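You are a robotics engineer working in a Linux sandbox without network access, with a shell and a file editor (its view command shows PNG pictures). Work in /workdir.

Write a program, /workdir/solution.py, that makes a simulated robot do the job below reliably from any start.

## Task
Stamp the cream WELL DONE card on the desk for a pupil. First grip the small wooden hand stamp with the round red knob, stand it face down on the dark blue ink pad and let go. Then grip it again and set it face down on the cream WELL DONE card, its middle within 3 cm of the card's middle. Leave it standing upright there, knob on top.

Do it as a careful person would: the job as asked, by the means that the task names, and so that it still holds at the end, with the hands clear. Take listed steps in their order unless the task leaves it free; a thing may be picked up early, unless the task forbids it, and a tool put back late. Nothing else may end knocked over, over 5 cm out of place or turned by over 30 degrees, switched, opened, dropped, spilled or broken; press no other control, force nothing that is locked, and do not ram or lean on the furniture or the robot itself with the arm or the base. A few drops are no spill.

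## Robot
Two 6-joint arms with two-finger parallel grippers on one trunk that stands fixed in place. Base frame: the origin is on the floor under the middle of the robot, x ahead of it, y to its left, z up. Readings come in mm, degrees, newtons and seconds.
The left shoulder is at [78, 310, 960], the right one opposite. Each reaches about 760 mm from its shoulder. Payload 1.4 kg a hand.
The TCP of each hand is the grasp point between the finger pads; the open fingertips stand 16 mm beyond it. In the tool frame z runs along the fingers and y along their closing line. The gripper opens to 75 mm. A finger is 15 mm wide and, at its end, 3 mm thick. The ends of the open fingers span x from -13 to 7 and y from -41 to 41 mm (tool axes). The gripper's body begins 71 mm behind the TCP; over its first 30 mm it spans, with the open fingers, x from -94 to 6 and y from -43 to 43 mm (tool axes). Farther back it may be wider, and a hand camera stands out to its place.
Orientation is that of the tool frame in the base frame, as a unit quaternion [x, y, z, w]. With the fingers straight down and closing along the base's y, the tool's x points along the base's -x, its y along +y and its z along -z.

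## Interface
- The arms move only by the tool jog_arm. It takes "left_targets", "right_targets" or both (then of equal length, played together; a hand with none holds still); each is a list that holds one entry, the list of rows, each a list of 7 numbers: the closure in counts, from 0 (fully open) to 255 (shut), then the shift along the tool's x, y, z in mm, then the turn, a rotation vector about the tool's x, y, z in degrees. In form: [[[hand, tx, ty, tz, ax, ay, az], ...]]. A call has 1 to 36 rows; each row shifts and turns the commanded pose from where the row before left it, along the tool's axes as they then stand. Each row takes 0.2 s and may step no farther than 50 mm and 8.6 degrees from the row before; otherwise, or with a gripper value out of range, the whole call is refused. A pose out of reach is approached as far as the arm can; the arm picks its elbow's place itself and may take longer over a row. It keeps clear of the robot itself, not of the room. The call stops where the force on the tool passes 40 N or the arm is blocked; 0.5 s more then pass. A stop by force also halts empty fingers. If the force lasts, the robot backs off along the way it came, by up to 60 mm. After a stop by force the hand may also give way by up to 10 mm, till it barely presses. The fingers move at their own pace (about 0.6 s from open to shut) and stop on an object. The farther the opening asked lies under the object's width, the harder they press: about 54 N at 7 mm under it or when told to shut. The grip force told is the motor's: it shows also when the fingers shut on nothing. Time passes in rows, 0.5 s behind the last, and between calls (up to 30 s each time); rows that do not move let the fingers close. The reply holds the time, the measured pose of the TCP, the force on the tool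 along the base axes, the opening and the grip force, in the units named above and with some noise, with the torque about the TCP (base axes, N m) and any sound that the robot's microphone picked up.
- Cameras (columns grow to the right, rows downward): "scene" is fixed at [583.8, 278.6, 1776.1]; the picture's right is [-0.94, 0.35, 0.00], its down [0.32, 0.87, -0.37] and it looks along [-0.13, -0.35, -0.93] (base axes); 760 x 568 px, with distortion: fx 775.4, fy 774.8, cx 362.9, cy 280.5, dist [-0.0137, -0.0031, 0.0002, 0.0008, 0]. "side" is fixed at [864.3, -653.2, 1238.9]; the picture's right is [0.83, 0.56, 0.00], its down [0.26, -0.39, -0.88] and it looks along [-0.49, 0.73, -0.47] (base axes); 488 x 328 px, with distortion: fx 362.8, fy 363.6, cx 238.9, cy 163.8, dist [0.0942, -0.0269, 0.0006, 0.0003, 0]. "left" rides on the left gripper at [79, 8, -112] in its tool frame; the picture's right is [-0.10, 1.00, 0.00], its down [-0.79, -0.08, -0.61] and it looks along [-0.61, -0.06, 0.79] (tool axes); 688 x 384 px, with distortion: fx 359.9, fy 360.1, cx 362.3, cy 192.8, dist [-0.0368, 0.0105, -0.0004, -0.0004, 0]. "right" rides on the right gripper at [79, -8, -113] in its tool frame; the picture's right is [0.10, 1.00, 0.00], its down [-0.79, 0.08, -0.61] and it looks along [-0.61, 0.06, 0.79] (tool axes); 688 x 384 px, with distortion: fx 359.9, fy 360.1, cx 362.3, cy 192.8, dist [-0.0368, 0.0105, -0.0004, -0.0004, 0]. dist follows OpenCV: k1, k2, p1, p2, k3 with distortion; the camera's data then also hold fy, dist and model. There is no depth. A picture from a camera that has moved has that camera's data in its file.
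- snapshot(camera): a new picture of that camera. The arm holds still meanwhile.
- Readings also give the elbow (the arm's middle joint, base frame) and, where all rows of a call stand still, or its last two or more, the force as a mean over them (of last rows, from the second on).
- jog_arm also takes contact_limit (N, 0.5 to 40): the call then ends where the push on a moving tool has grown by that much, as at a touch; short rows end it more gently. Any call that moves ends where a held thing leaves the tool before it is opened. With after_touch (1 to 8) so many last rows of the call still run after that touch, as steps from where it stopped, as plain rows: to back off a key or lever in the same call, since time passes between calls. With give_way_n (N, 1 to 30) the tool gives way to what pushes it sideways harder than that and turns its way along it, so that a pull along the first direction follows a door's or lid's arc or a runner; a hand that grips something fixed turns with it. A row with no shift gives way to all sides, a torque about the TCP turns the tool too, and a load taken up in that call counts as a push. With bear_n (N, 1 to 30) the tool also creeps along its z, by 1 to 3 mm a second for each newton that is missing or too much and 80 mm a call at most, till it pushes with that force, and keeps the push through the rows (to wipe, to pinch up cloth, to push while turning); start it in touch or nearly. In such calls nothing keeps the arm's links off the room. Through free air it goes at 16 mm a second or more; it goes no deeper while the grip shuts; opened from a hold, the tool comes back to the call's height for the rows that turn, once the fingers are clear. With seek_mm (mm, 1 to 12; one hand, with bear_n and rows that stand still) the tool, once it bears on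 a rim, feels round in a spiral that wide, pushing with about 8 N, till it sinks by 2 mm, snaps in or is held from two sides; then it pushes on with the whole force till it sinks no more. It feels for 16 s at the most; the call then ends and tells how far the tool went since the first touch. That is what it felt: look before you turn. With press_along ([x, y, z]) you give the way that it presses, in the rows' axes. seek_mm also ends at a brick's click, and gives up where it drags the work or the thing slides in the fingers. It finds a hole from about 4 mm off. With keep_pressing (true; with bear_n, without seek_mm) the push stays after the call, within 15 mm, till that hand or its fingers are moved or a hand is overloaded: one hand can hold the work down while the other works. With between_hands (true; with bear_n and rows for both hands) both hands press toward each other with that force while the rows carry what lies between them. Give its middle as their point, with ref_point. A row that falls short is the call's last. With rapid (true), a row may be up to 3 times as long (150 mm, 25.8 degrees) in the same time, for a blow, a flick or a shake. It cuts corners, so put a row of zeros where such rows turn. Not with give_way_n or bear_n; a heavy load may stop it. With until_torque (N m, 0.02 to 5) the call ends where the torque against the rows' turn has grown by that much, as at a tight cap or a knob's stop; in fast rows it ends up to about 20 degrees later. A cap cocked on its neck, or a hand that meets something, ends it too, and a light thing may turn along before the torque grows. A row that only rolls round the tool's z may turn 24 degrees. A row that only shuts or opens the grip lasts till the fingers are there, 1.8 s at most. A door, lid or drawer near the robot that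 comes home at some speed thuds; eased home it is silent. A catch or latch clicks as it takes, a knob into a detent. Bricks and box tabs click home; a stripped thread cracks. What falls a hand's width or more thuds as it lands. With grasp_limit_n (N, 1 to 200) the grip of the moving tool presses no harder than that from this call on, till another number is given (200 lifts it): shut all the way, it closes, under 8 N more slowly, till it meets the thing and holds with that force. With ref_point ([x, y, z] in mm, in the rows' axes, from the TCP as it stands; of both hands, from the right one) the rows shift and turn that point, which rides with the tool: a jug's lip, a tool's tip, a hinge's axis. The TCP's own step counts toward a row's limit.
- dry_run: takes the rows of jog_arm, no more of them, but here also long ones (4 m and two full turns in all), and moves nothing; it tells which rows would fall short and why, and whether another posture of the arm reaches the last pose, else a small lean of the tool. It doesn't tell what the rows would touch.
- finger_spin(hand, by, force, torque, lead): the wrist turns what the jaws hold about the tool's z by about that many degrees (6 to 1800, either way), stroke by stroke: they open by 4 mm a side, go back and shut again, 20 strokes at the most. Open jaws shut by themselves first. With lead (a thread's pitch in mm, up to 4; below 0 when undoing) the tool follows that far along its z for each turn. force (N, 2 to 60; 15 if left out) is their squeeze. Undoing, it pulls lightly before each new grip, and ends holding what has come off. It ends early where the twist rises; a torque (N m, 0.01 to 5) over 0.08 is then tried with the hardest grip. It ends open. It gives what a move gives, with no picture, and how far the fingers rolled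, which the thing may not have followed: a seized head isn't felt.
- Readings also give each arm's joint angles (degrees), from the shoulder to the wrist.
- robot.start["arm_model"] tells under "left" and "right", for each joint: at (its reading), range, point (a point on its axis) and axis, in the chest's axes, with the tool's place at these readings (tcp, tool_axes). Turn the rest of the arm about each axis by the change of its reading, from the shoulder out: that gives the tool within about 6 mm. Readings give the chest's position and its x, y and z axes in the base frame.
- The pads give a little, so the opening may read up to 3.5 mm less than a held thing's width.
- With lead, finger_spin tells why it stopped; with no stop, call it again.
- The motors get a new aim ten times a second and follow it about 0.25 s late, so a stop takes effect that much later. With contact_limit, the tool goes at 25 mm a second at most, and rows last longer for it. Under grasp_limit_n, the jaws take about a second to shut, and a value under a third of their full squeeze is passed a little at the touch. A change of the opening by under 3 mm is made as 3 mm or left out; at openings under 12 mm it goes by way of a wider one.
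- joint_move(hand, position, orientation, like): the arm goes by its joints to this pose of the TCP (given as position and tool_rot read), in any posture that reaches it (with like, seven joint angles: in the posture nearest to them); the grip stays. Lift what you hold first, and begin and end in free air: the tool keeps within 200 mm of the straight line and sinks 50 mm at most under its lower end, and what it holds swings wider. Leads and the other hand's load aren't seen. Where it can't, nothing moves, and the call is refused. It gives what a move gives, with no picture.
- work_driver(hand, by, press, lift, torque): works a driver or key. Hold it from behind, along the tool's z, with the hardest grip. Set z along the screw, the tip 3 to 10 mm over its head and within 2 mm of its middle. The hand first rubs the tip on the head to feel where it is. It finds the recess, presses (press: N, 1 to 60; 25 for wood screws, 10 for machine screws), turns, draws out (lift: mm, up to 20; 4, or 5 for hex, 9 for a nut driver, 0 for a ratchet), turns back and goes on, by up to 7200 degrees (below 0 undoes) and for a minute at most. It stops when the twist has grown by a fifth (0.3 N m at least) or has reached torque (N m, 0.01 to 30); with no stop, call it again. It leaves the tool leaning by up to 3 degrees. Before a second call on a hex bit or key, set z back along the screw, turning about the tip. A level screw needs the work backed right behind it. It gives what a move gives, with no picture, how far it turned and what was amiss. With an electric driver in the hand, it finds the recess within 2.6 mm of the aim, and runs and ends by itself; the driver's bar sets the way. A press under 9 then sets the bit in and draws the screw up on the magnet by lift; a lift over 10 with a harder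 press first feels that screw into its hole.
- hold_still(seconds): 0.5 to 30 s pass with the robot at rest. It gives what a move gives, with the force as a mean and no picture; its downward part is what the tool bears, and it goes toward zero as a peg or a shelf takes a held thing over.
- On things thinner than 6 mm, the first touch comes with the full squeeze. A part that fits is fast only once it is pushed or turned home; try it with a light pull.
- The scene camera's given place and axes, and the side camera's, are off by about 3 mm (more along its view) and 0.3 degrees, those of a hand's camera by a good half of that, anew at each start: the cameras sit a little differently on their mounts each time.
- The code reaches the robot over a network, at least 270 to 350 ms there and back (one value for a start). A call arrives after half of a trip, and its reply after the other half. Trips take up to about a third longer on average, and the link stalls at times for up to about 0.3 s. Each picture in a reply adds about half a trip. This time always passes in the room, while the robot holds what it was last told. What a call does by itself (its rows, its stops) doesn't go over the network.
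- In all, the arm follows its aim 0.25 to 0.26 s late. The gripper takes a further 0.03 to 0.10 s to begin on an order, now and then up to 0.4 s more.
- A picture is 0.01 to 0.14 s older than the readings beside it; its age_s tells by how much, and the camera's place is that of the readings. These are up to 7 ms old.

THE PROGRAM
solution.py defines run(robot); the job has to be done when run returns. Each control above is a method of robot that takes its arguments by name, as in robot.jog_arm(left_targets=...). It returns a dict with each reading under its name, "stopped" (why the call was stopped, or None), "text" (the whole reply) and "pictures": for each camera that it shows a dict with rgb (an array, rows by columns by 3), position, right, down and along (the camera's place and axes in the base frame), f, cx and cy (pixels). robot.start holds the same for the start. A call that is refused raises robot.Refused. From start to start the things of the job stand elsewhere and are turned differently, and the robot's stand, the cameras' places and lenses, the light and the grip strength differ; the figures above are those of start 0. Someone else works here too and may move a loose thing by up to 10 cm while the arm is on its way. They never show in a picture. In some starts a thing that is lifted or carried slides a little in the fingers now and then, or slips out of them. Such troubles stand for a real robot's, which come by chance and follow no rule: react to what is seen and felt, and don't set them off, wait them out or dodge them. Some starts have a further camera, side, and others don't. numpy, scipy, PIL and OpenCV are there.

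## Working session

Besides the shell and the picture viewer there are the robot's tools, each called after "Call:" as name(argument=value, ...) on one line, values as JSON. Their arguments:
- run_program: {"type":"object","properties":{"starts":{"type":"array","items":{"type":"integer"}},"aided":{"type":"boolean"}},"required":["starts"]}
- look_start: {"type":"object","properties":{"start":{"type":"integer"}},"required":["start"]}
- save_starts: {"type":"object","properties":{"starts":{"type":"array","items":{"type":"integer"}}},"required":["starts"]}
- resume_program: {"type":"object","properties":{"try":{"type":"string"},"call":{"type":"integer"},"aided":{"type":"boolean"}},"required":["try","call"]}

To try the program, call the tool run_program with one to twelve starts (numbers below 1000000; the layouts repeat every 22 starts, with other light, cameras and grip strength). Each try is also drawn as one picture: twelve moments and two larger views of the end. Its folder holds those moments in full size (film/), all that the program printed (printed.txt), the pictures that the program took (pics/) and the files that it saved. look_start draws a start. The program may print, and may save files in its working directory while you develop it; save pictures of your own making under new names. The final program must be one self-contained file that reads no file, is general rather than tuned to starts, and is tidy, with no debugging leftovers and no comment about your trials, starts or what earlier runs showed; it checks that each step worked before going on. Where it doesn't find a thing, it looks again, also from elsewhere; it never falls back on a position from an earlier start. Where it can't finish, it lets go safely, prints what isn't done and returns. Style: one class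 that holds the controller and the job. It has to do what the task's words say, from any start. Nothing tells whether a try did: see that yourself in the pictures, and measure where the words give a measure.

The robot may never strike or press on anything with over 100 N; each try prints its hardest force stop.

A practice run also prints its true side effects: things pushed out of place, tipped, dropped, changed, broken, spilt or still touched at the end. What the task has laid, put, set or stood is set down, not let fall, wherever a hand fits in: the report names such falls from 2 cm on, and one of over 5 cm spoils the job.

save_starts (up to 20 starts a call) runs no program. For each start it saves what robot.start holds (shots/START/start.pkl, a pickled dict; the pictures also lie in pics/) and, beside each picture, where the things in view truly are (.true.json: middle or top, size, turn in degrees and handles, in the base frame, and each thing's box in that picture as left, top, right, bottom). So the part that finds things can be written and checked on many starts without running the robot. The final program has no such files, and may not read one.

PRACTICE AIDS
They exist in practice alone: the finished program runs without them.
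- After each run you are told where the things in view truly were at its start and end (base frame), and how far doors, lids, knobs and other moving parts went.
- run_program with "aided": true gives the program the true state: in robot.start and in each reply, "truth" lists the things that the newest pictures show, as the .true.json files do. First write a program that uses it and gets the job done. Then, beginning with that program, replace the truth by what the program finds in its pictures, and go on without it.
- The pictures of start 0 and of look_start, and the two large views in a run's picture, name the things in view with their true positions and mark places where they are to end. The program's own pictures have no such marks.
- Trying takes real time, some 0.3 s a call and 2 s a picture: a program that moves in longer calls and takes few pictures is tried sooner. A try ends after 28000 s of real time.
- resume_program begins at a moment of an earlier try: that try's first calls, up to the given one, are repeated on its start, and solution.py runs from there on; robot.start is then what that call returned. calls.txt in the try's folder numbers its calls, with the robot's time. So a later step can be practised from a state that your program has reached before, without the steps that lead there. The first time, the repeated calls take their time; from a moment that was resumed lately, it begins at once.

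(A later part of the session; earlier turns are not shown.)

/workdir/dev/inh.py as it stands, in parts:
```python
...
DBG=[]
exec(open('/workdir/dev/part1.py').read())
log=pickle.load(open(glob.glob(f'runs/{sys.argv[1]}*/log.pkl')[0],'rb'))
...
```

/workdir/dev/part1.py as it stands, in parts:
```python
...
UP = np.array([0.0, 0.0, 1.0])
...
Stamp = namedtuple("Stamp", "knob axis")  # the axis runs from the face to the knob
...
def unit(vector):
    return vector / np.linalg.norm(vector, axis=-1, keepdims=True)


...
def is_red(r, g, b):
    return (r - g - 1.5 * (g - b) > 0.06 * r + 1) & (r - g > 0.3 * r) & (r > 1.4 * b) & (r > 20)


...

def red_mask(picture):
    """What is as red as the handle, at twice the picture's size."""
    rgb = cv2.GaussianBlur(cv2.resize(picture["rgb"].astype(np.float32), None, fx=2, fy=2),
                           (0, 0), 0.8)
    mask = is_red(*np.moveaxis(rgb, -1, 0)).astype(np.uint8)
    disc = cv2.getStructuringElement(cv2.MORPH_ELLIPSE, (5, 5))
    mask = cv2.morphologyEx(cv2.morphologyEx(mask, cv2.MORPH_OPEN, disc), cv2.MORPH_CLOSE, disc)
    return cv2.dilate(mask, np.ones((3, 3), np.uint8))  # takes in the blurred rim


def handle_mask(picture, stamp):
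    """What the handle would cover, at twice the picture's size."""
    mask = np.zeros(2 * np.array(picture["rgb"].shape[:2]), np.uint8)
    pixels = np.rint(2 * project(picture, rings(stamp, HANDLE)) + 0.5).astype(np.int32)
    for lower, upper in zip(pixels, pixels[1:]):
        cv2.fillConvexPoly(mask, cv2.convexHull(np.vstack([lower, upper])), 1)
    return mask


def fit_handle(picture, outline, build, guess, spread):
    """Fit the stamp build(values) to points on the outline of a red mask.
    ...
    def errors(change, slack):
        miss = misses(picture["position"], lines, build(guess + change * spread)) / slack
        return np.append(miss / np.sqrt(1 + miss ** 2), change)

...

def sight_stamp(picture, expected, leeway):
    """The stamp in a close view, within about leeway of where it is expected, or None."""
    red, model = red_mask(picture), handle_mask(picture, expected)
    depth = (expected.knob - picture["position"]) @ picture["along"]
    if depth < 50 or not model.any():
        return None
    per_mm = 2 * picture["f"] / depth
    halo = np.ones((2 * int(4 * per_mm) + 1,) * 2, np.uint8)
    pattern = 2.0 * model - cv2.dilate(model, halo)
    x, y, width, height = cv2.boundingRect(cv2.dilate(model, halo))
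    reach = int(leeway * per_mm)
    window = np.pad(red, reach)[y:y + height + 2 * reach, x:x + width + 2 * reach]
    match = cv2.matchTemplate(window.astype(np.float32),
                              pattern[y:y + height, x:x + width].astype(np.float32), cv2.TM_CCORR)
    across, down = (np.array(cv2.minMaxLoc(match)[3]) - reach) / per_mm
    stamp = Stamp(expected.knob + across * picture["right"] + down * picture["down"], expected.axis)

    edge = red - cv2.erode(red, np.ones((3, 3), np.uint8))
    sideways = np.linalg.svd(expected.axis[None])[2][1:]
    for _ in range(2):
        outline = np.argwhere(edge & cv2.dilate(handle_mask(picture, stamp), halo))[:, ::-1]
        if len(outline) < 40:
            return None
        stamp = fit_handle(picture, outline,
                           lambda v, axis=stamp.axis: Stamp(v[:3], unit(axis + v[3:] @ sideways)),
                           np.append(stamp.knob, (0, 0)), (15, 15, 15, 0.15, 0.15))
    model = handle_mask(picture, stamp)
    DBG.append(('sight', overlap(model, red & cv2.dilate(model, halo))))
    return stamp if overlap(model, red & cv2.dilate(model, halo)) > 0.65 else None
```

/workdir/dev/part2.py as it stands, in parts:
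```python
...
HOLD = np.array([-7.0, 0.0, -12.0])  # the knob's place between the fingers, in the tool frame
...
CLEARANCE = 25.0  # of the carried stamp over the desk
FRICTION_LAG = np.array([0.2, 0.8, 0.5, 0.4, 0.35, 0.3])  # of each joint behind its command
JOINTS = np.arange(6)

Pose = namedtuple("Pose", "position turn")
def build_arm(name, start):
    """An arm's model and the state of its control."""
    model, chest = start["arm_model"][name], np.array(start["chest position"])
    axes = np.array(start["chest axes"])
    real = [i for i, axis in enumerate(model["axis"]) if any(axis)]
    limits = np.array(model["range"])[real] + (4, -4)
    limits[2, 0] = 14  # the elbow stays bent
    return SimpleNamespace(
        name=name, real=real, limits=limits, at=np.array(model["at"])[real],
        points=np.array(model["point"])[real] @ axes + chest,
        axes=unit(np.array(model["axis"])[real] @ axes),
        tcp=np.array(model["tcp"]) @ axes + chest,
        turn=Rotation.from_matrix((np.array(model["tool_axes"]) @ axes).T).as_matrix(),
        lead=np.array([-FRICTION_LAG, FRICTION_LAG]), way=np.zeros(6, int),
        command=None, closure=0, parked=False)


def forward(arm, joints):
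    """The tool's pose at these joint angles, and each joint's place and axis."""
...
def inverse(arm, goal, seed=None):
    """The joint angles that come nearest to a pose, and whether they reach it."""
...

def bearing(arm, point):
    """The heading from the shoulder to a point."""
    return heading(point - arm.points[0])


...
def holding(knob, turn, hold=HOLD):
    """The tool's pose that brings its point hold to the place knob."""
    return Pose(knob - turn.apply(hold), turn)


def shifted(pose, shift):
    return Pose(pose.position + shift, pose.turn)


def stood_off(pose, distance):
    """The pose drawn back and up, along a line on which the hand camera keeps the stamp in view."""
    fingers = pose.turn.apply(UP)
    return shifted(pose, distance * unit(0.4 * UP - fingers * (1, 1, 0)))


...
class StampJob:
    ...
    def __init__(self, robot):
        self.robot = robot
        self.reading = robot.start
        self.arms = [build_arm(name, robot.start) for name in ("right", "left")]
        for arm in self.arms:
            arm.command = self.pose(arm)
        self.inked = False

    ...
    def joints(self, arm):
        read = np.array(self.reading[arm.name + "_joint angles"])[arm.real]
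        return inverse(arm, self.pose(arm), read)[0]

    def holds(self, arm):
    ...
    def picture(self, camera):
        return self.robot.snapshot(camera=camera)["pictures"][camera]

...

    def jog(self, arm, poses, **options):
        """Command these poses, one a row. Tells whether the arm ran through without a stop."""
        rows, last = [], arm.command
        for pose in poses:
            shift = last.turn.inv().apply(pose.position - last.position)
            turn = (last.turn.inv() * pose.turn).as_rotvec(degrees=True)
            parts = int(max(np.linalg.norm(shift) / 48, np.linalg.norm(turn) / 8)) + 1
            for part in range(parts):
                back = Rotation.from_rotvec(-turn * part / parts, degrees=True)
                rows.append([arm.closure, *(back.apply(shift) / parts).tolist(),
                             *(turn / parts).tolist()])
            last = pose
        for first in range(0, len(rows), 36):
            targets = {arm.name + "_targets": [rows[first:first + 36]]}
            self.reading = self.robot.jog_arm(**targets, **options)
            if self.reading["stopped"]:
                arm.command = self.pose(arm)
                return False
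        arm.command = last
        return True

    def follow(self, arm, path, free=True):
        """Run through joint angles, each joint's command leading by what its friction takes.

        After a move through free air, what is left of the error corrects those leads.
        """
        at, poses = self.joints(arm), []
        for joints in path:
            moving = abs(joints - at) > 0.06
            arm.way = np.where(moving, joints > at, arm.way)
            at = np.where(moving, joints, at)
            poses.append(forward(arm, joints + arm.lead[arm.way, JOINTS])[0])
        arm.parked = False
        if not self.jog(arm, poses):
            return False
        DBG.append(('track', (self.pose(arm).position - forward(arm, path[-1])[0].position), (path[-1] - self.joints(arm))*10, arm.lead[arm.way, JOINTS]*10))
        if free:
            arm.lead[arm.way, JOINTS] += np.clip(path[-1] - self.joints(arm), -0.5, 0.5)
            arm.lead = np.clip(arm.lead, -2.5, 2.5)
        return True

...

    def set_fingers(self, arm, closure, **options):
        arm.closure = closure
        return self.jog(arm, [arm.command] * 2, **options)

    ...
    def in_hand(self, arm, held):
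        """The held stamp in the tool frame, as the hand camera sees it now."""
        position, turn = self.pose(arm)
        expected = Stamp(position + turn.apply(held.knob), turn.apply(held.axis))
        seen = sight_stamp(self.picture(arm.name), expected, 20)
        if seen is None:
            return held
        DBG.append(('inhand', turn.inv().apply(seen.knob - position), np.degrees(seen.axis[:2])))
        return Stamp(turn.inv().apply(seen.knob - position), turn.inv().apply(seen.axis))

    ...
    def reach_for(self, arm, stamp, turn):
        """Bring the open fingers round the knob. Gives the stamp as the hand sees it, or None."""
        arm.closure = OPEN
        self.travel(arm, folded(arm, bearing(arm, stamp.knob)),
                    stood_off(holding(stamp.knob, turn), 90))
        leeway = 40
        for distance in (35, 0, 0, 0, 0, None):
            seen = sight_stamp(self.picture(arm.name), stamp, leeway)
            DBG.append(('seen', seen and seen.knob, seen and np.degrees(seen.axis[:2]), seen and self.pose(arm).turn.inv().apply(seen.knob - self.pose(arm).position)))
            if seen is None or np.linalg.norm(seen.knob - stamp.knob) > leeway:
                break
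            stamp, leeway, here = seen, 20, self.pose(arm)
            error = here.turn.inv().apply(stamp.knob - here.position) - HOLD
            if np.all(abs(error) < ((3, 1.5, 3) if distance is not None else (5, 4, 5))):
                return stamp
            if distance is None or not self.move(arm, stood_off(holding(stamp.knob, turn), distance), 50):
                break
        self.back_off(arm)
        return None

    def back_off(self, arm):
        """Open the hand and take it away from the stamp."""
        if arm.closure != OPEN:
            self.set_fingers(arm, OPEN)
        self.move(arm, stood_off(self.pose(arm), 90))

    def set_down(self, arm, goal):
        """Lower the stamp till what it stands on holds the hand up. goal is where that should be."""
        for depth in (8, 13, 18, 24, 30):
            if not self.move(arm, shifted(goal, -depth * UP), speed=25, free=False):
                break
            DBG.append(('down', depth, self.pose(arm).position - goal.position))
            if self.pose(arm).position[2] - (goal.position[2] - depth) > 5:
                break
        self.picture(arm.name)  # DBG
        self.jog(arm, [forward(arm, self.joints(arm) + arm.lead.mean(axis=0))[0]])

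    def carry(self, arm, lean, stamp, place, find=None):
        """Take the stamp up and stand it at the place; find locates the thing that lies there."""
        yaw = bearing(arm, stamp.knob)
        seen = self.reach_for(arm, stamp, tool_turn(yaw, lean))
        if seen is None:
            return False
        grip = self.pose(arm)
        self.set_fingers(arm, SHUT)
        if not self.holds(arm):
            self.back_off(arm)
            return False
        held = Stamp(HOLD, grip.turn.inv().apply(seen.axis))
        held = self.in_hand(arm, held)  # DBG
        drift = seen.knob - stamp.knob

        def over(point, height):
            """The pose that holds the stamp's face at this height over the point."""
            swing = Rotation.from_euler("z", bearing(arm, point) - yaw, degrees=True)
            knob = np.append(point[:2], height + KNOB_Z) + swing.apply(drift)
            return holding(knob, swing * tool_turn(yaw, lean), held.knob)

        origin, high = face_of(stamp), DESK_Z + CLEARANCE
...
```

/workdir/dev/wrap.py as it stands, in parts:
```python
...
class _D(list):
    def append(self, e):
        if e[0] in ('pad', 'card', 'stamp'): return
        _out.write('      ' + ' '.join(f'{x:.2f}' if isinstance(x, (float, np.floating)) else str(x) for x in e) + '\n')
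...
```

Call:
run_program(starts=[0,1], aided=true)

```text
start 0: the program ran to its end; ended at 264 s after 132 calls; force stops 0; side effects: none; picture: runs/005_start0/film.png
truly, at the start (base frame, mm): marking stamp middle [524.0, 88.0, 782.0], turned 170.0 degrees; ink pad middle [662.0, -234.0, 756.0], turned 65.0 degrees; award card middle [646.0, -21.0, 751.0], turned -92.0 degrees; specimen slide middle [465.0, 490.0, 751.0], turned -87.0 degrees; specimen slide middle [515.0, 490.0, 751.0], turned -86.0 degrees; specimen slide middle [565.0, 490.0, 751.0], turned -87.0 degrees; recipe card in a pouch middle [480.0, 660.0, 751.0], turned -90.0 degrees; rechargeable battery middle [585.0, 340.0, 757.0], turned -2.0 degrees; rechargeable battery middle [585.0, 308.0, 757.0], turned -5.0 degrees; teaching clock minute hand middle [566.0, -430.0, 899.0], turned to -0.0 degrees (shut 0.0, open 360.0); teaching clock hour hand middle [572.0, -430.0, 887.0], turned to 0.0 degrees (shut 0.0, open 360.0); rechargeable battery middle [585.0, 276.0, 757.0], turned -3.0 degrees; rechargeable battery middle [585.0, 244.0, 757.0], turned -2.0 degrees; teaching clock middle [585.0, -430.0, 857.0], turned -90.0 degrees; recipe card in a pouch middle [585.0, 660.0, 751.0], turned -90.0 degrees; microscope lamp switch middle [680.0, 435.0, 784.0], turned to 0.0 degrees (shut 0.0, open 24.0)
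truly, at the end (base frame, mm): marking stamp middle [524.0, 88.0, 782.0], turned 170.0 degrees; ink pad middle [662.0, -234.0, 756.0], turned 65.0 degrees; award card middle [646.0, -21.0, 751.0], turned -92.0 degrees; teaching clock minute hand middle [566.0, -430.0, 899.0], turned to -0.0 degrees (shut 0.0, open 360.0); teaching clock hour hand middle [572.0, -430.0, 887.0], turned to 0.0 degrees (shut 0.0, open 360.0); specimen slide middle [465.0, 490.0, 751.0], turned -87.0 degrees; teaching clock middle [585.0, -430.0, 857.0], turned -90.0 degrees; specimen slide middle [515.0, 490.0, 751.0], turned -86.0 degrees; rechargeable battery middle [585.0, 340.0, 757.0], turned -2.0 degrees; rechargeable battery middle [585.0, 308.0, 757.0], turned -5.0 degrees; rechargeable battery middle [585.0, 276.0, 757.0], turned -3.0 degrees; rechargeable battery middle [585.0, 244.0, 757.0], turned -2.0 degrees; specimen slide middle [565.0, 490.0, 751.0], turned -87.0 degrees
truly, parts that move: teaching clock minute hand turns from 0 (shut) to 360 (open) degrees: -0 at the start, -0 to -0 on the way, -0 at the end; teaching clock hour hand turns from 0 (shut) to 360 (open) degrees: 0 at the start, 0 to 0 on the way, 0 at the end; microscope lamp switch turns from 0 (shut) to 24 (open) degrees: 0 at the start, 0 to 0 on the way, 0 at the end; rock drawer slides from 0 (shut) to 336 (open) mm: 0 at the start, 0 to 0 on the way, 0 at the end; second charger spring contact slides from 0 (shut) to 5 (open) mm: -0 at the start, -0 to -0 on the way, -0 at the end; first charger spring contact slides from 0 (shut) to 5 (open) mm: -0 at the start, -0 to -0 on the way, -0 at the end
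8.7 [-0.3 -1.2  0.5]
138.9 [-1.9 -1.  -1.5]

start 1: the program ran to its end; ended at 265 s after 132 calls; force stops 0; side effects: none; picture: runs/005_start1/film.png
truly, at the start (base frame, mm): marking stamp middle [563.0, 144.0, 782.0], turned -4.0 degrees; ink pad middle [514.0, -134.0, 756.0], turned 21.0 degrees; award card middle [498.0, -2.0, 751.0], turned -83.0 degrees; specimen slide middle [365.0, 490.0, 751.0], turned -87.0 degrees; specimen slide middle [415.0, 490.0, 751.0], turned -86.0 degrees; specimen slide middle [465.0, 490.0, 751.0], turned -87.0 degrees; recipe card in a pouch middle [380.0, 660.0, 751.0], turned -90.0 degrees; rechargeable battery middle [485.0, 340.0, 757.0], turned -2.0 degrees; rechargeable battery middle [485.0, 308.0, 757.0], turned -5.0 degrees; rechargeable battery middle [485.0, 276.0, 757.0], turned -3.0 degrees; recipe card in a pouch middle [485.0, 660.0, 751.0], turned -90.0 degrees; microscope lamp switch middle [580.0, 435.0, 784.0], turned to 0.0 degrees (shut 0.0, open 24.0); rock drawer middle [499.0, -130.0, 645.0], slid to 0.0 (shut 0.0, open 336.0); rechargeable battery middle [485.0, 244.0, 757.0], turned -2.0 degrees; teaching clock middle [485.0, -430.0, 857.0], turned -90.0 degrees; microscope stage middle [639.0, 480.0, 824.0], slid to -0.0 (shut 0.0, open 10.0)
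truly, at the end (base frame, mm): marking stamp middle [563.0, 144.0, 782.0], turned -4.0 degrees; ink pad middle [514.0, -134.0, 756.0], turned 21.0 degrees; award card middle [498.0, -2.0, 751.0], turned -83.0 degrees; teaching clock minute hand middle [466.0, -430.0, 899.0], turned to -0.0 degrees (shut 0.0, open 360.0); teaching clock hour hand middle [472.0, -430.0, 887.0], turned to 0.0 degrees (shut 0.0, open 360.0); teaching clock middle [485.0, -430.0, 857.0], turned -90.0 degrees; specimen slide middle [365.0, 490.0, 751.0], turned -87.0 degrees; rechargeable battery middle [485.0, 340.0, 757.0], turned -2.0 degrees; rechargeable battery middle [485.0, 308.0, 757.0], turned -5.0 degrees; rechargeable battery middle [485.0, 276.0, 757.0], turned -3.0 degrees; specimen slide middle [415.0, 490.0, 751.0], turned -86.0 degrees; rechargeable battery middle [485.0, 244.0, 757.0], turned -2.0 degrees; specimen slide middle [465.0, 490.0, 751.0], turned -87.0 degrees; microscope lamp switch middle [580.0, 435.0, 784.0], turned to 0.0 degrees (shut 0.0, open 24.0); recipe card in a pouch middle [380.0, 660.0, 751.0], turned -90.0 degrees; microscope stage middle [639.0, 480.0, 824.0], slid to -0.0 (shut 0.0, open 10.0)
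truly, parts that move: microscope lamp switch turns from 0 (shut) to 24 (open) degrees: 0 at the start, 0 to 0 on the way, 0 at the end; rock drawer slides from 0 (shut) to 336 (open) mm: 0 at the start, 0 to 0 on the way, 0 at the end; microscope stage slides from 0 (shut) to 10 (open) mm: -0 at the start, -0 to -0 on the way, -0 at the end; flash card drawer slides from 0 (shut) to 336 (open) mm: 0 at the start, 0 to 0 on the way, 0 at the end; first charger spring contact slides from 0 (shut) to 5 (open) mm: -0 at the start, -0 to -0 on the way, -0 at the end; globe ball turns from 0 (shut) to 360 (open) degrees: 0 at the start, 0 to 0 on the way, 0 at the end; teaching clock minute hand turns from 0 (shut) to 360 (open) degrees: -0 at the start, -0 to -0 on the way, -0 at the end; teaching clock hour hand turns from 0 (shut) to 360 (open) degrees: 0 at the start, 0 to 0 on the way, 0 at the end
9.5 [-0.5 -0.5 -0.8]
135.5 [-1.1  0.2 -1. ]
```

```bash
cd /workdir; python3 - <<'E'
import pickle,numpy as np
np.set_printoptions(suppress=True,linewidth=200,precision=2)
A=[]
for s in (0,1):
    D=pickle.load(open(f'runs/005_start{s}/id.pkl','rb'));A+=D
    for h in('right','left'):
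      for x in (500,620):
        for g in (0,1):
            d=[e for e in D if e[0]==h and e[2]==g and e[1]==x]
            dq=np.array([e[4] for e in d]);er=np.array([e[5] for e in d]);p=np.array([e[6] for e in d])
            o=[]
            for j in range(6):
                m=abs(dq[:,j])>1
                X=np.c_[np.sign(dq[m,j]),np.ones(m.sum())];c=np.linalg.lstsq(X,er[m,j],rcond=None)[0];o.append((*c,np.std(er[m,j]-X@c) if m.sum() else 0))
            o=np.array(o);print(s,h,x,g,'band',o[:,0],'bias',o[:4,1],'sd',o[:4,2],'pos rms',np.sqrt((p**2).mean(0)).round(1))
for sp in (20,45,90):
    p=np.array([e[6] for e in A if e[2]==1 and e[3]==sp]);print(sp,np.sqrt((p**2).mean(0)))
E
```

```text
0 right 500 0 band [0.2  0.8  0.49 0.33 0.28 0.32] bias [ 0.    0.02 -0.17  0.13] sd [0.08 0.2  0.31 0.35] pos rms [1.4 1.2 5.9]
0 right 500 1 band [0.   0.02 0.01 0.04 0.08 0.01] bias [ 0.03 -0.22  0.27 -0.22] sd [0.03 0.08 0.23 0.25] pos rms [1.  0.7 1.9]
0 right 620 0 band [0.16 0.84 0.36 0.38 0.23 0.24] bias [ 0.01 -0.37  0.39 -0.13] sd [0.02 0.4  0.53 0.3 ] pos rms [1.2 1.2 7.2]
0 right 620 1 band [-0.03  0.22  0.31  0.2   0.05 -0.06] bias [-0.   -0.13  0.09  0.02] sd [0.09 0.34 0.67 0.43] pos rms [0.8 0.9 1.5]
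0 left 500 0 band [0.28 0.9  0.61 0.6  0.24 0.33] bias [ 0.05 -0.01 -0.31  0.25] sd [0.09 0.18 0.3  0.2 ] pos rms [1.3 2.  4.7]
0 left 500 1 band [ 0.02  0.06 -0.08  0.   -0.17 -0.1 ] bias [ 0.1   0.02 -0.41  0.26] sd [0.05 0.14 0.22 0.21] pos rms [0.9 1.3 2.5]
0 left 620 0 band [0.21 1.17 1.07 0.74 0.16 0.28] bias [ 0.01  0.45 -1.33  0.79] sd [0.06 0.59 1.82 0.97] pos rms [1.8 2.5 8.4]
0 left 620 1 band [ 0.03  0.26  0.2   0.24  0.01 -0.02] bias [-0.01  0.38 -0.94  0.38] sd [0.07 0.33 0.9  0.64] pos rms [1.5 0.8 2.4]
1 right 500 0 band [0.2  0.74 0.49 0.28 0.35 0.22] bias [ 0.04 -0.27  0.03 -0.01] sd [0.07 0.21 0.37 0.28] pos rms [1.1 1.5 5.1]
1 right 500 1 band [ 0.09  0.02 -0.08 -0.11  0.16  0.08] bias [ 0.07 -0.24  0.29 -0.15] sd [0.09 0.16 0.32 0.27] pos rms [1.4 1.  1.7]
1 right 620 0 band [0.19 1.04 0.73 0.51 0.31 0.34] bias [-0.06  0.14 -0.4   0.19] sd [0.07 0.98 2.07 1.06] pos rms [1.7 0.9 8.2]
1 right 620 1 band [ 0.03 -0.   -0.19 -0.08  0.12  0.04] bias [-0.05 -0.02 -0.14  0.01] sd [0.08 0.34 0.73 0.43] pos rms [1.1 0.9 2.3]
1 left 500 0 band [0.14 0.9  0.47 0.35 0.22 0.26] bias [-0.04 -0.09  0.17 -0.2 ] sd [0.05 0.24 0.45 0.35] pos rms [1.3 1.3 5.8]
1 left 500 1 band [ 0.01  0.05  0.   -0.12 -0.06  0.02] bias [-0.03 -0.19  0.16 -0.36] sd [0.1  0.26 0.43 0.27] pos rms [1.2 1.  1.6]
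1 left 620 0 band [0.16 0.77 0.33 0.32 0.25 0.24] bias [-0.03 -0.42  0.47 -0.27] sd [0.08 0.47 0.87 0.56] pos rms [1.5 1.4 8.2]
1 left 620 1 band [-0.   -0.03 -0.38 -0.11 -0.   -0.01] bias [ 0.01 -0.47  0.38 -0.23] sd [0.09 0.31 0.63 0.5 ] pos rms [1.  1.  3.6]
20 [0.9  0.89 2.11]
45 [1.2  0.93 2.19]
90 [1.26 1.06 2.51]
```

```bash
cd /workdir; python3 - <<'E'
s=open('dev/part1.py').read()
a=s.index('def red_mask');b=s.index('def handle_mask')
s=s[:a]+'''def red_mask(picture, shaded=False):
    """What is as red as the handle, at twice the picture's size; shaded, it is nearly black."""
    rgb = cv2.resize(picture["rgb"].astype(np.float32), None, fx=2, fy=2)
    r, g, b = np.moveaxis(cv2.GaussianBlur(rgb, (0, 0), 0.8), -1, 0)
    mask = is_red(r, g, b)
    if shaded:
        mask = mask & (g < 0.3 * r + 0.004 * r * r) | (np.maximum(g, b) < 0.22 * r + 1.2)
    disc = cv2.getStructuringElement(cv2.MORPH_ELLIPSE, (5, 5))
    mask = cv2.morphologyEx(mask.astype(np.uint8), cv2.MORPH_OPEN, disc)
    mask = cv2.morphologyEx(mask, cv2.MORPH_CLOSE, disc)
    return cv2.dilate(mask, np.ones((3, 3), np.uint8))  # takes in the blurred rim


'''+s[b:]
s=s.replace("return np.append(miss / np.sqrt(1 + miss ** 2), change)","return np.append(0.6 * miss / np.sqrt(1 + miss ** 2), change)")
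s=s.replace('''def sight_stamp(picture, expected, leeway):
    """The stamp in a close view, within about leeway of where it is expected, or None."""
    red, model = red_mask(picture), handle_mask(picture, expected)''','''def sight_stamp(picture, expected, leeway, depth_spread=15.0, tilt_spread=0.1):
    """The stamp in a close view, within about leeway of where it is expected, or None."""
    red, model = red_mask(picture, shaded=True), handle_mask(picture, expected)''')
a=s.index("    edge = red - cv2.erode");b=s.index("    model = handle_mask(picture, stamp)\n    DBG")
s=s[:a]+'''    def build(values, rough=stamp):
        line = unit(rough.knob - picture["position"])
        shift = values[:3] @ np.array([picture["right"], picture["down"], line])
        tilt = values[3:] @ np.linalg.svd(rough.axis[None])[2][1:]
        return Stamp(rough.knob + shift, unit(rough.axis + tilt))

    edge = red - cv2.erode(red, np.ones((3, 3), np.uint8))
    for _ in range(2):
        outline = np.argwhere(edge & cv2.dilate(handle_mask(picture, stamp), halo))[:, ::-1]
        if len(outline) < 40:
            return None
        stamp = fit_handle(picture, outline, build, np.zeros(5),
                           (15, 15, depth_spread, tilt_spread, tilt_spread))
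'''+s[b:]
open('dev/part1.py','w').write(s)
E
cat > dev/inh2.py <<'E'
import pickle,sys,glob,numpy as np,time
DBG=[]
exec(open('/workdir/dev/part1.py').read());exec(open('/workdir/dev/part2.py').read())
np.set_printoptions(suppress=True,linewidth=200,precision=1)
log=pickle.load(open('runs/004_start0/log.pkl','rb'))
for i,(n,kw,r) in enumerate(log):
    if n!='snapshot': last=r;continue
    if kw['camera']!='right':continue
    T=[t for t in r['truth'] if t['name']=='marking stamp'][0]
    p=np.array(last['right_position']);R=Rotation.from_quat(last['right_tool_rot']);c=r['pictures']['right']
    held=last['right_finger_gap']<30
    exp=Stamp(p+R.apply(HOLD) if held else np.array(T['centre'])+[0,0,19.4],UP)
    t=time.time();o=[]
    for ds,ts in ((15,.1),(1,.04)):
        s=sight_stamp(c,exp,30,ds,ts)
        o+=[s and s.knob-T['centre']-[0,0,19.4],s and R.inv().apply(s.knob-p),s and np.degrees(s.axis[:2]),round(DBG[-1][1],2)]
        if not held:break
    print(i,held,*o,round(time.time()-t,2))
E
python3 dev/inh2.py | sed 's/  */ /g'
```

```text
5 False [ 5.1 -10. -12.2] [-37.2 -14.9 84.5] [1.5 2. ] 0.97 0.43
7 False [ 8.6 -7.5 -10. ] [-24.3 -1.9 20.5] [3.2 3. ] 0.96 0.35
9 False [ 7.5 -8.5 -6.5] [ -6.3 0.6 -17.1] [-0.2 0.1] 0.97 0.23
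11 False [ 8.9 -7.3 -7. ] [-13.2 0.5 -16.4] [0.5 0.7] 0.98 0.29
13 False [ 8.2 -7.4 -6.4] [ -8.5 0.6 -13.6] [0.9 1. ] 0.97 0.35
15 True [ 5.3 -11.2 -5.7] [ -3.8 -1.9 -16.7] [-0.9 -2.8] 0.95 [ 8.9 -8.1 -7.1] [ -6.9 -1.8 -12.8] [ 1.7 -0.7] 0.93 0.61
17 True [ 4.3 -9.7 -4.1] [ -3.7 -2.1 -16.4] [-0.7 -2.5] 0.95 [ 7.7 -6.8 -5.4] [ -6.6 -2. -12.7] [ 1.8 -0.4] 0.93 0.58
22 True [ 2.5 -6.7 -8.8] [ -4.6 -1.7 -15.7] [-1.1 -1.7] 0.94 [ 5.9 -5.6 -9.9] [ -6.9 -1.5 -12.8] [ 1.2 -0.9] 0.94 0.55
25 True [ 0.2 -7.2 -7.8] [ -5.2 -2. -14.4] [-2.1 -1.4] 0.94 [ 2.8 -6.8 -8.5] [ -6.9 -2. -12.3] [ 0.2 -1.2] 0.94 0.53
29 True [-1.1 -4.6 -5.9] [ -4.8 -1.8 -14.4] [-1.8 -2. ] 0.93 [ 1.6 -4.2 -6.6] [ -6.6 -1.7 -12.1] [ 0.7 -1.6] 0.93 0.52
33 False [ -0.4 -3.5 -14.5] [-20.1 4.3 86.4] [2.5 0.9] 0.95 0.31
37 False [ 1.7 -1.1 -17.7] [-19.5 2.1 90.3] [2.7 1.6] 0.96 0.39
39 False [ 5.8 -1.1 -14.7] [-17.7 -0. 23.2] [1.3 1. ] 0.97 0.32
41 False [ 5.9 -1.7 -11.8] [ -7.2 -0.3 -13.4] [0.9 1. ] 0.97 0.33
43 True [ 4.3 -2.4 -12.3] [ -5.7 -1.8 -15.4] [-0.9 -0.4] 0.95 [ 7.1 -2.1 -12.5] [ -7.5 -1.8 -13.3] [ 1. -0.3] 0.94 0.53
47 True [ 3.4 -3.3 -11.6] [ -2.7 -1.9 -12.6] [-1.5 3.5] 0.97 [ 5.7 -3.1 -11.8] [ -4.2 -1.9 -10.8] [0.1 3.4] 0.96 0.58
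51 True [ 4.3 -2.6 -11.1] [ -2.2 -2.1 -12.5] [-1.9 3.5] 0.97 [ 6.6 -1.9 -11.4] [ -3.7 -2.1 -10.5] [-0.1 3.7] 0.96 0.59
54 True [ 3.9 -4.9 -8.7] [ -2.7 -1.9 -12.3] [-2.2 3.3] 0.96 [ 5.8 -4. -9. ] [ -4. -1.9 -10.6] [-1. 3.5] 0.96 0.52
57 True [ 2.6 -4.9 -7.4] [ -2.9 -1.9 -12.4] [-3.1 3. ] 0.97 [ 4.5 -3.9 -7.6] [ -4.3 -1.9 -10.7] [-1.2 3.6] 0.96 0.54
61 False [ 2.8 -5.4 -15.5] [-15.1 -4.1 84.8] [0.6 1.1] 0.96 0.22
```

```bash
cd /workdir; python3 - <<'E'
s=open('dev/part2.py').read()
s=s.replace("""        lead=np.array([-FRICTION_LAG, FRICTION_LAG]), way=np.zeros(6, int),
        command=None, closure=0, parked=False)""","""        aim=None, command=None, way=np.zeros(6), closure=0, hold=HOLD, parked=False)""")
s=s.replace("JOINTS = np.arange(6)\n","").replace("[0.2, 0.8, 0.5, 0.4, 0.35, 0.3]","[0.2, 0.85, 0.5, 0.38, 0.3, 0.28]")
s=s.replace("""            arm.command = self.pose(arm)
        self.inked""","""            self.take_measured(arm)
        self.inked""")
s=s.replace("""                arm.command = self.pose(arm)
                return False""","""                self.take_measured(arm)
                return False""")
s=s.replace("""    def jog(self, arm, poses, **options):""",'''    def take_measured(self, arm):
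        """Note that the arm's commanded pose is the measured one, as it is after a stop."""
        arm.aim = arm.command = self.pose(arm)
        arm.way = np.zeros(6)

    def jog(self, arm, poses, **options):''')
a=s.index("    def follow(");b=s.index("    def set_fingers")
s=s[:a]+'''    def follow(self, arm, path):
        """Run through joint angles, each joint's command leading by what its friction takes."""
        poses = []
        for before, joints in zip(path, path[1:]):
            arm.way = np.clip(arm.way + (joints - before) / 0.06, -1, 1)
            poses.append(forward(arm, joints + arm.way * FRICTION_LAG)[0])
        arm.aim, arm.parked = forward(arm, path[-1])[0], False
        return self.jog(arm, poses)

    def move(self, arm, goal, speed=90.0):
        """Go straight to a pose, easing in and out; speed is the mean, in mm a second.

        The aim shifts by what the measured position lacks, which makes up for the arm's sag.
        """
        shift = goal.position - self.pose(arm).position
        turn = (goal.turn * arm.aim.turn.inv()).as_rotvec()
        path = [inverse(arm, arm.aim, self.joints(arm))[0]]
        for share in eased(max(np.linalg.norm(shift), 250 * np.linalg.norm(turn)) / speed):
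            pose = Pose(arm.aim.position + share * shift,
                        Rotation.from_rotvec(share * turn) * arm.aim.turn)
            path.append(inverse(arm, pose, path[-1])[0])
        ok = self.follow(arm, path)  # DBG
        DBG.append(('track', self.pose(arm).position - goal.position))
        return ok  # DBG
        return self.follow(arm, path)

    def travel(self, arm, *goals):
        """Go through poses by the joints, with an empty hand."""
        path = [inverse(arm, arm.aim, self.joints(arm))[0]]
        for goal in goals:
            change = inverse(arm, goal, path[-1])[0] - path[-1]
            path.extend(path[-1] + eased(abs(change).max() / 30)[:, None] * change)
        return self.follow(arm, path)

    def settle(self, arm, goal, tolerance):
        """Make up for what the arm lies off the goal."""
        for _ in range(3):
            if np.linalg.norm(self.pose(arm).position - goal.position) < tolerance:
                break
            if not self.move(arm, goal, speed=25):
                return False
        return True

'''+s[b:]
s=s.replace('''        read = np.array(self.reading[arm.name + "_joint angles"])[arm.real]
        return inverse(arm, self.pose(arm), read)[0]
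''','''        return np.array(self.reading[arm.name + "_joint angles"], float)[arm.real]
''')
s=s.replace('''def bearing(''','''def eased(seconds):
    """The share of a move that is done after each of its rows, starting and ending gently."""
    return (1 - np.cos(np.linspace(0, np.pi, int(seconds / 0.2) + 3)[1:])) / 2


def bearing(''')
s=s.replace("sight_stamp(self.picture(arm.name), expected, 20)","sight_stamp(self.picture(arm.name), expected, 20, 1.0, 0.04)")
s=s.replace("stood_off(holding(stamp.knob, turn), distance), 50)","stood_off(holding(stamp.knob, turn, arm.hold), distance), 40)")
s=s.replace("- here.position) - HOLD","- here.position) - arm.hold")
a=s.index("        for depth in (8");b=s.index("    def carry")
s=s[:a]+'''        lowest, lag = goal.position[2] - 30, 0.0
        goal = shifted(goal, -4 * UP)
        while self.move(arm, goal, speed=20):
            lag = max(lag + self.pose(arm).position[2] - goal.position[2], 0)
            DBG.append(('down', lag, self.pose(arm).position[2] - lowest - 30))
            if lag > 5.5 or goal.position[2] < lowest:
                break
            goal = Pose(self.pose(arm).position - 4 * UP, goal.turn)
        self.picture(arm.name)  # DBG
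        self.jog(arm, [self.pose(arm)])
        arm.aim, arm.way = arm.command, np.zeros(6)

'''+s[b:]
s=s.replace("self.move(arm, stood_off(self.pose(arm), 90))","self.move(arm, stood_off(Pose(self.pose(arm).position, arm.aim.turn), 90))")
s=s.replace("""        held = Stamp(HOLD, grip.turn.inv().apply(seen.axis))
        held = self.in_hand(arm, held)  # DBG
""","""        held = taken = Stamp(*grip.turn.inv().apply([seen.knob - grip.position, seen.axis]))
""")
s=s.replace("""            held = self.in_hand(arm, held)
""","""            held = self.in_hand(arm, taken)
            arm.hold = np.array([HOLD[0], np.clip(held.knob[1], -5, 5), HOLD[2]])
""")
open('dev/part2.py','w').write(s)
E
cat dev/part1.py dev/part2.py dev/wrap.py > solution.py; python3 -c "import solution"
cat > dev/rep.py <<'E'
import pickle,sys,glob,numpy as np,re
np.set_printoptions(suppress=True,linewidth=200,precision=0)
for d in sorted(glob.glob(f'/workdir/runs/{sys.argv[1]}*'),key=lambda d:int(re.findall(r'start(\d+)',d)[0])):
    log=pickle.load(open(d+'/log.pkl','rb'));T={};ev=[];gap={'left':75,'right':75};t=0;maxz=0;mt=0;hi=0
    for i,(n,kw,r) in enumerate(log):
        old=dict(T);T.update({x['name']:x for x in r.get('truth') or []})
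        if 'marking stamp' not in T: continue
        S=T['marking stamp'];c=np.array(S['centre']);held=min(gap.values())<30
        if n!='snapshot':
            t=r['time_s']
            for h in gap:
                g=r[h+'_finger_gap']
                if g<30<=gap[h]: ev.append(f'{i}:grip{h[0].upper()} g{g:.0f} t{S["tilt"]}');hi=0
                if gap[h]<30<=g:
                    o=old['marking stamp'];e=min(((np.linalg.norm(c[:2]-T[k]['centre'][:2]),k[-3:]) for k in('ink pad','award card')))
                    ev.append(f'{i}:rel hi{hi:.0f} dz{o["centre"][2]-c[2]:.0f} t{o["tilt"]}>{S["tilt"]} {e[1]}{e[0]:.0f}')
                gap[h]=g
            if r['stopped']: ev.append(f'{i}:STOP({r["stopped"].split(": ")[1][:25]}) z{c[2]:.0f} t{S["tilt"]}')
        hi=max(hi,c[2]-782)
        for k in('marking stamp','ink pad','award card','teaching clock'):
            if k in old and not(k=='marking stamp' and (held or min(gap.values())<30)):
                m=np.linalg.norm(np.array(T[k]['centre'])-old[k]['centre'])
                if m>4.5: ev.append(f'{i}:{k.split()[1].upper()}+{m:.0f}')
    print(d.split('/')[-1],f'{t:.0f}s',len(log),' | '.join(ev),'END',round(np.linalg.norm(c[:2]-T['award card']['centre'][:2])),S['tilt'],repr(open(d+'/printed.txt').read()[-100:]))
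E
cat > dev/tr.sh <<'E'
#!/bin/bash
# tr.sh run from to
awk -v a=$2 -v b=$3 '/^[0-9]/{n=$1} n>=a&&n<=b' /workdir/runs/$1/trace.txt | sed -E 's/  */ /g; s/jog_arm //; s/\.0([],])/\1/g; s/\[ /[/g; s/ F\[[^]]*\]//; s/(snap \w+) T\[[^]]*\] tilt [0-9]+/\1/' | awk '/^[0-9]/{printf "\n"} {printf "%s",$0} END{print ""}'
E
chmod +x dev/tr.sh
```

```text
(no output)
```

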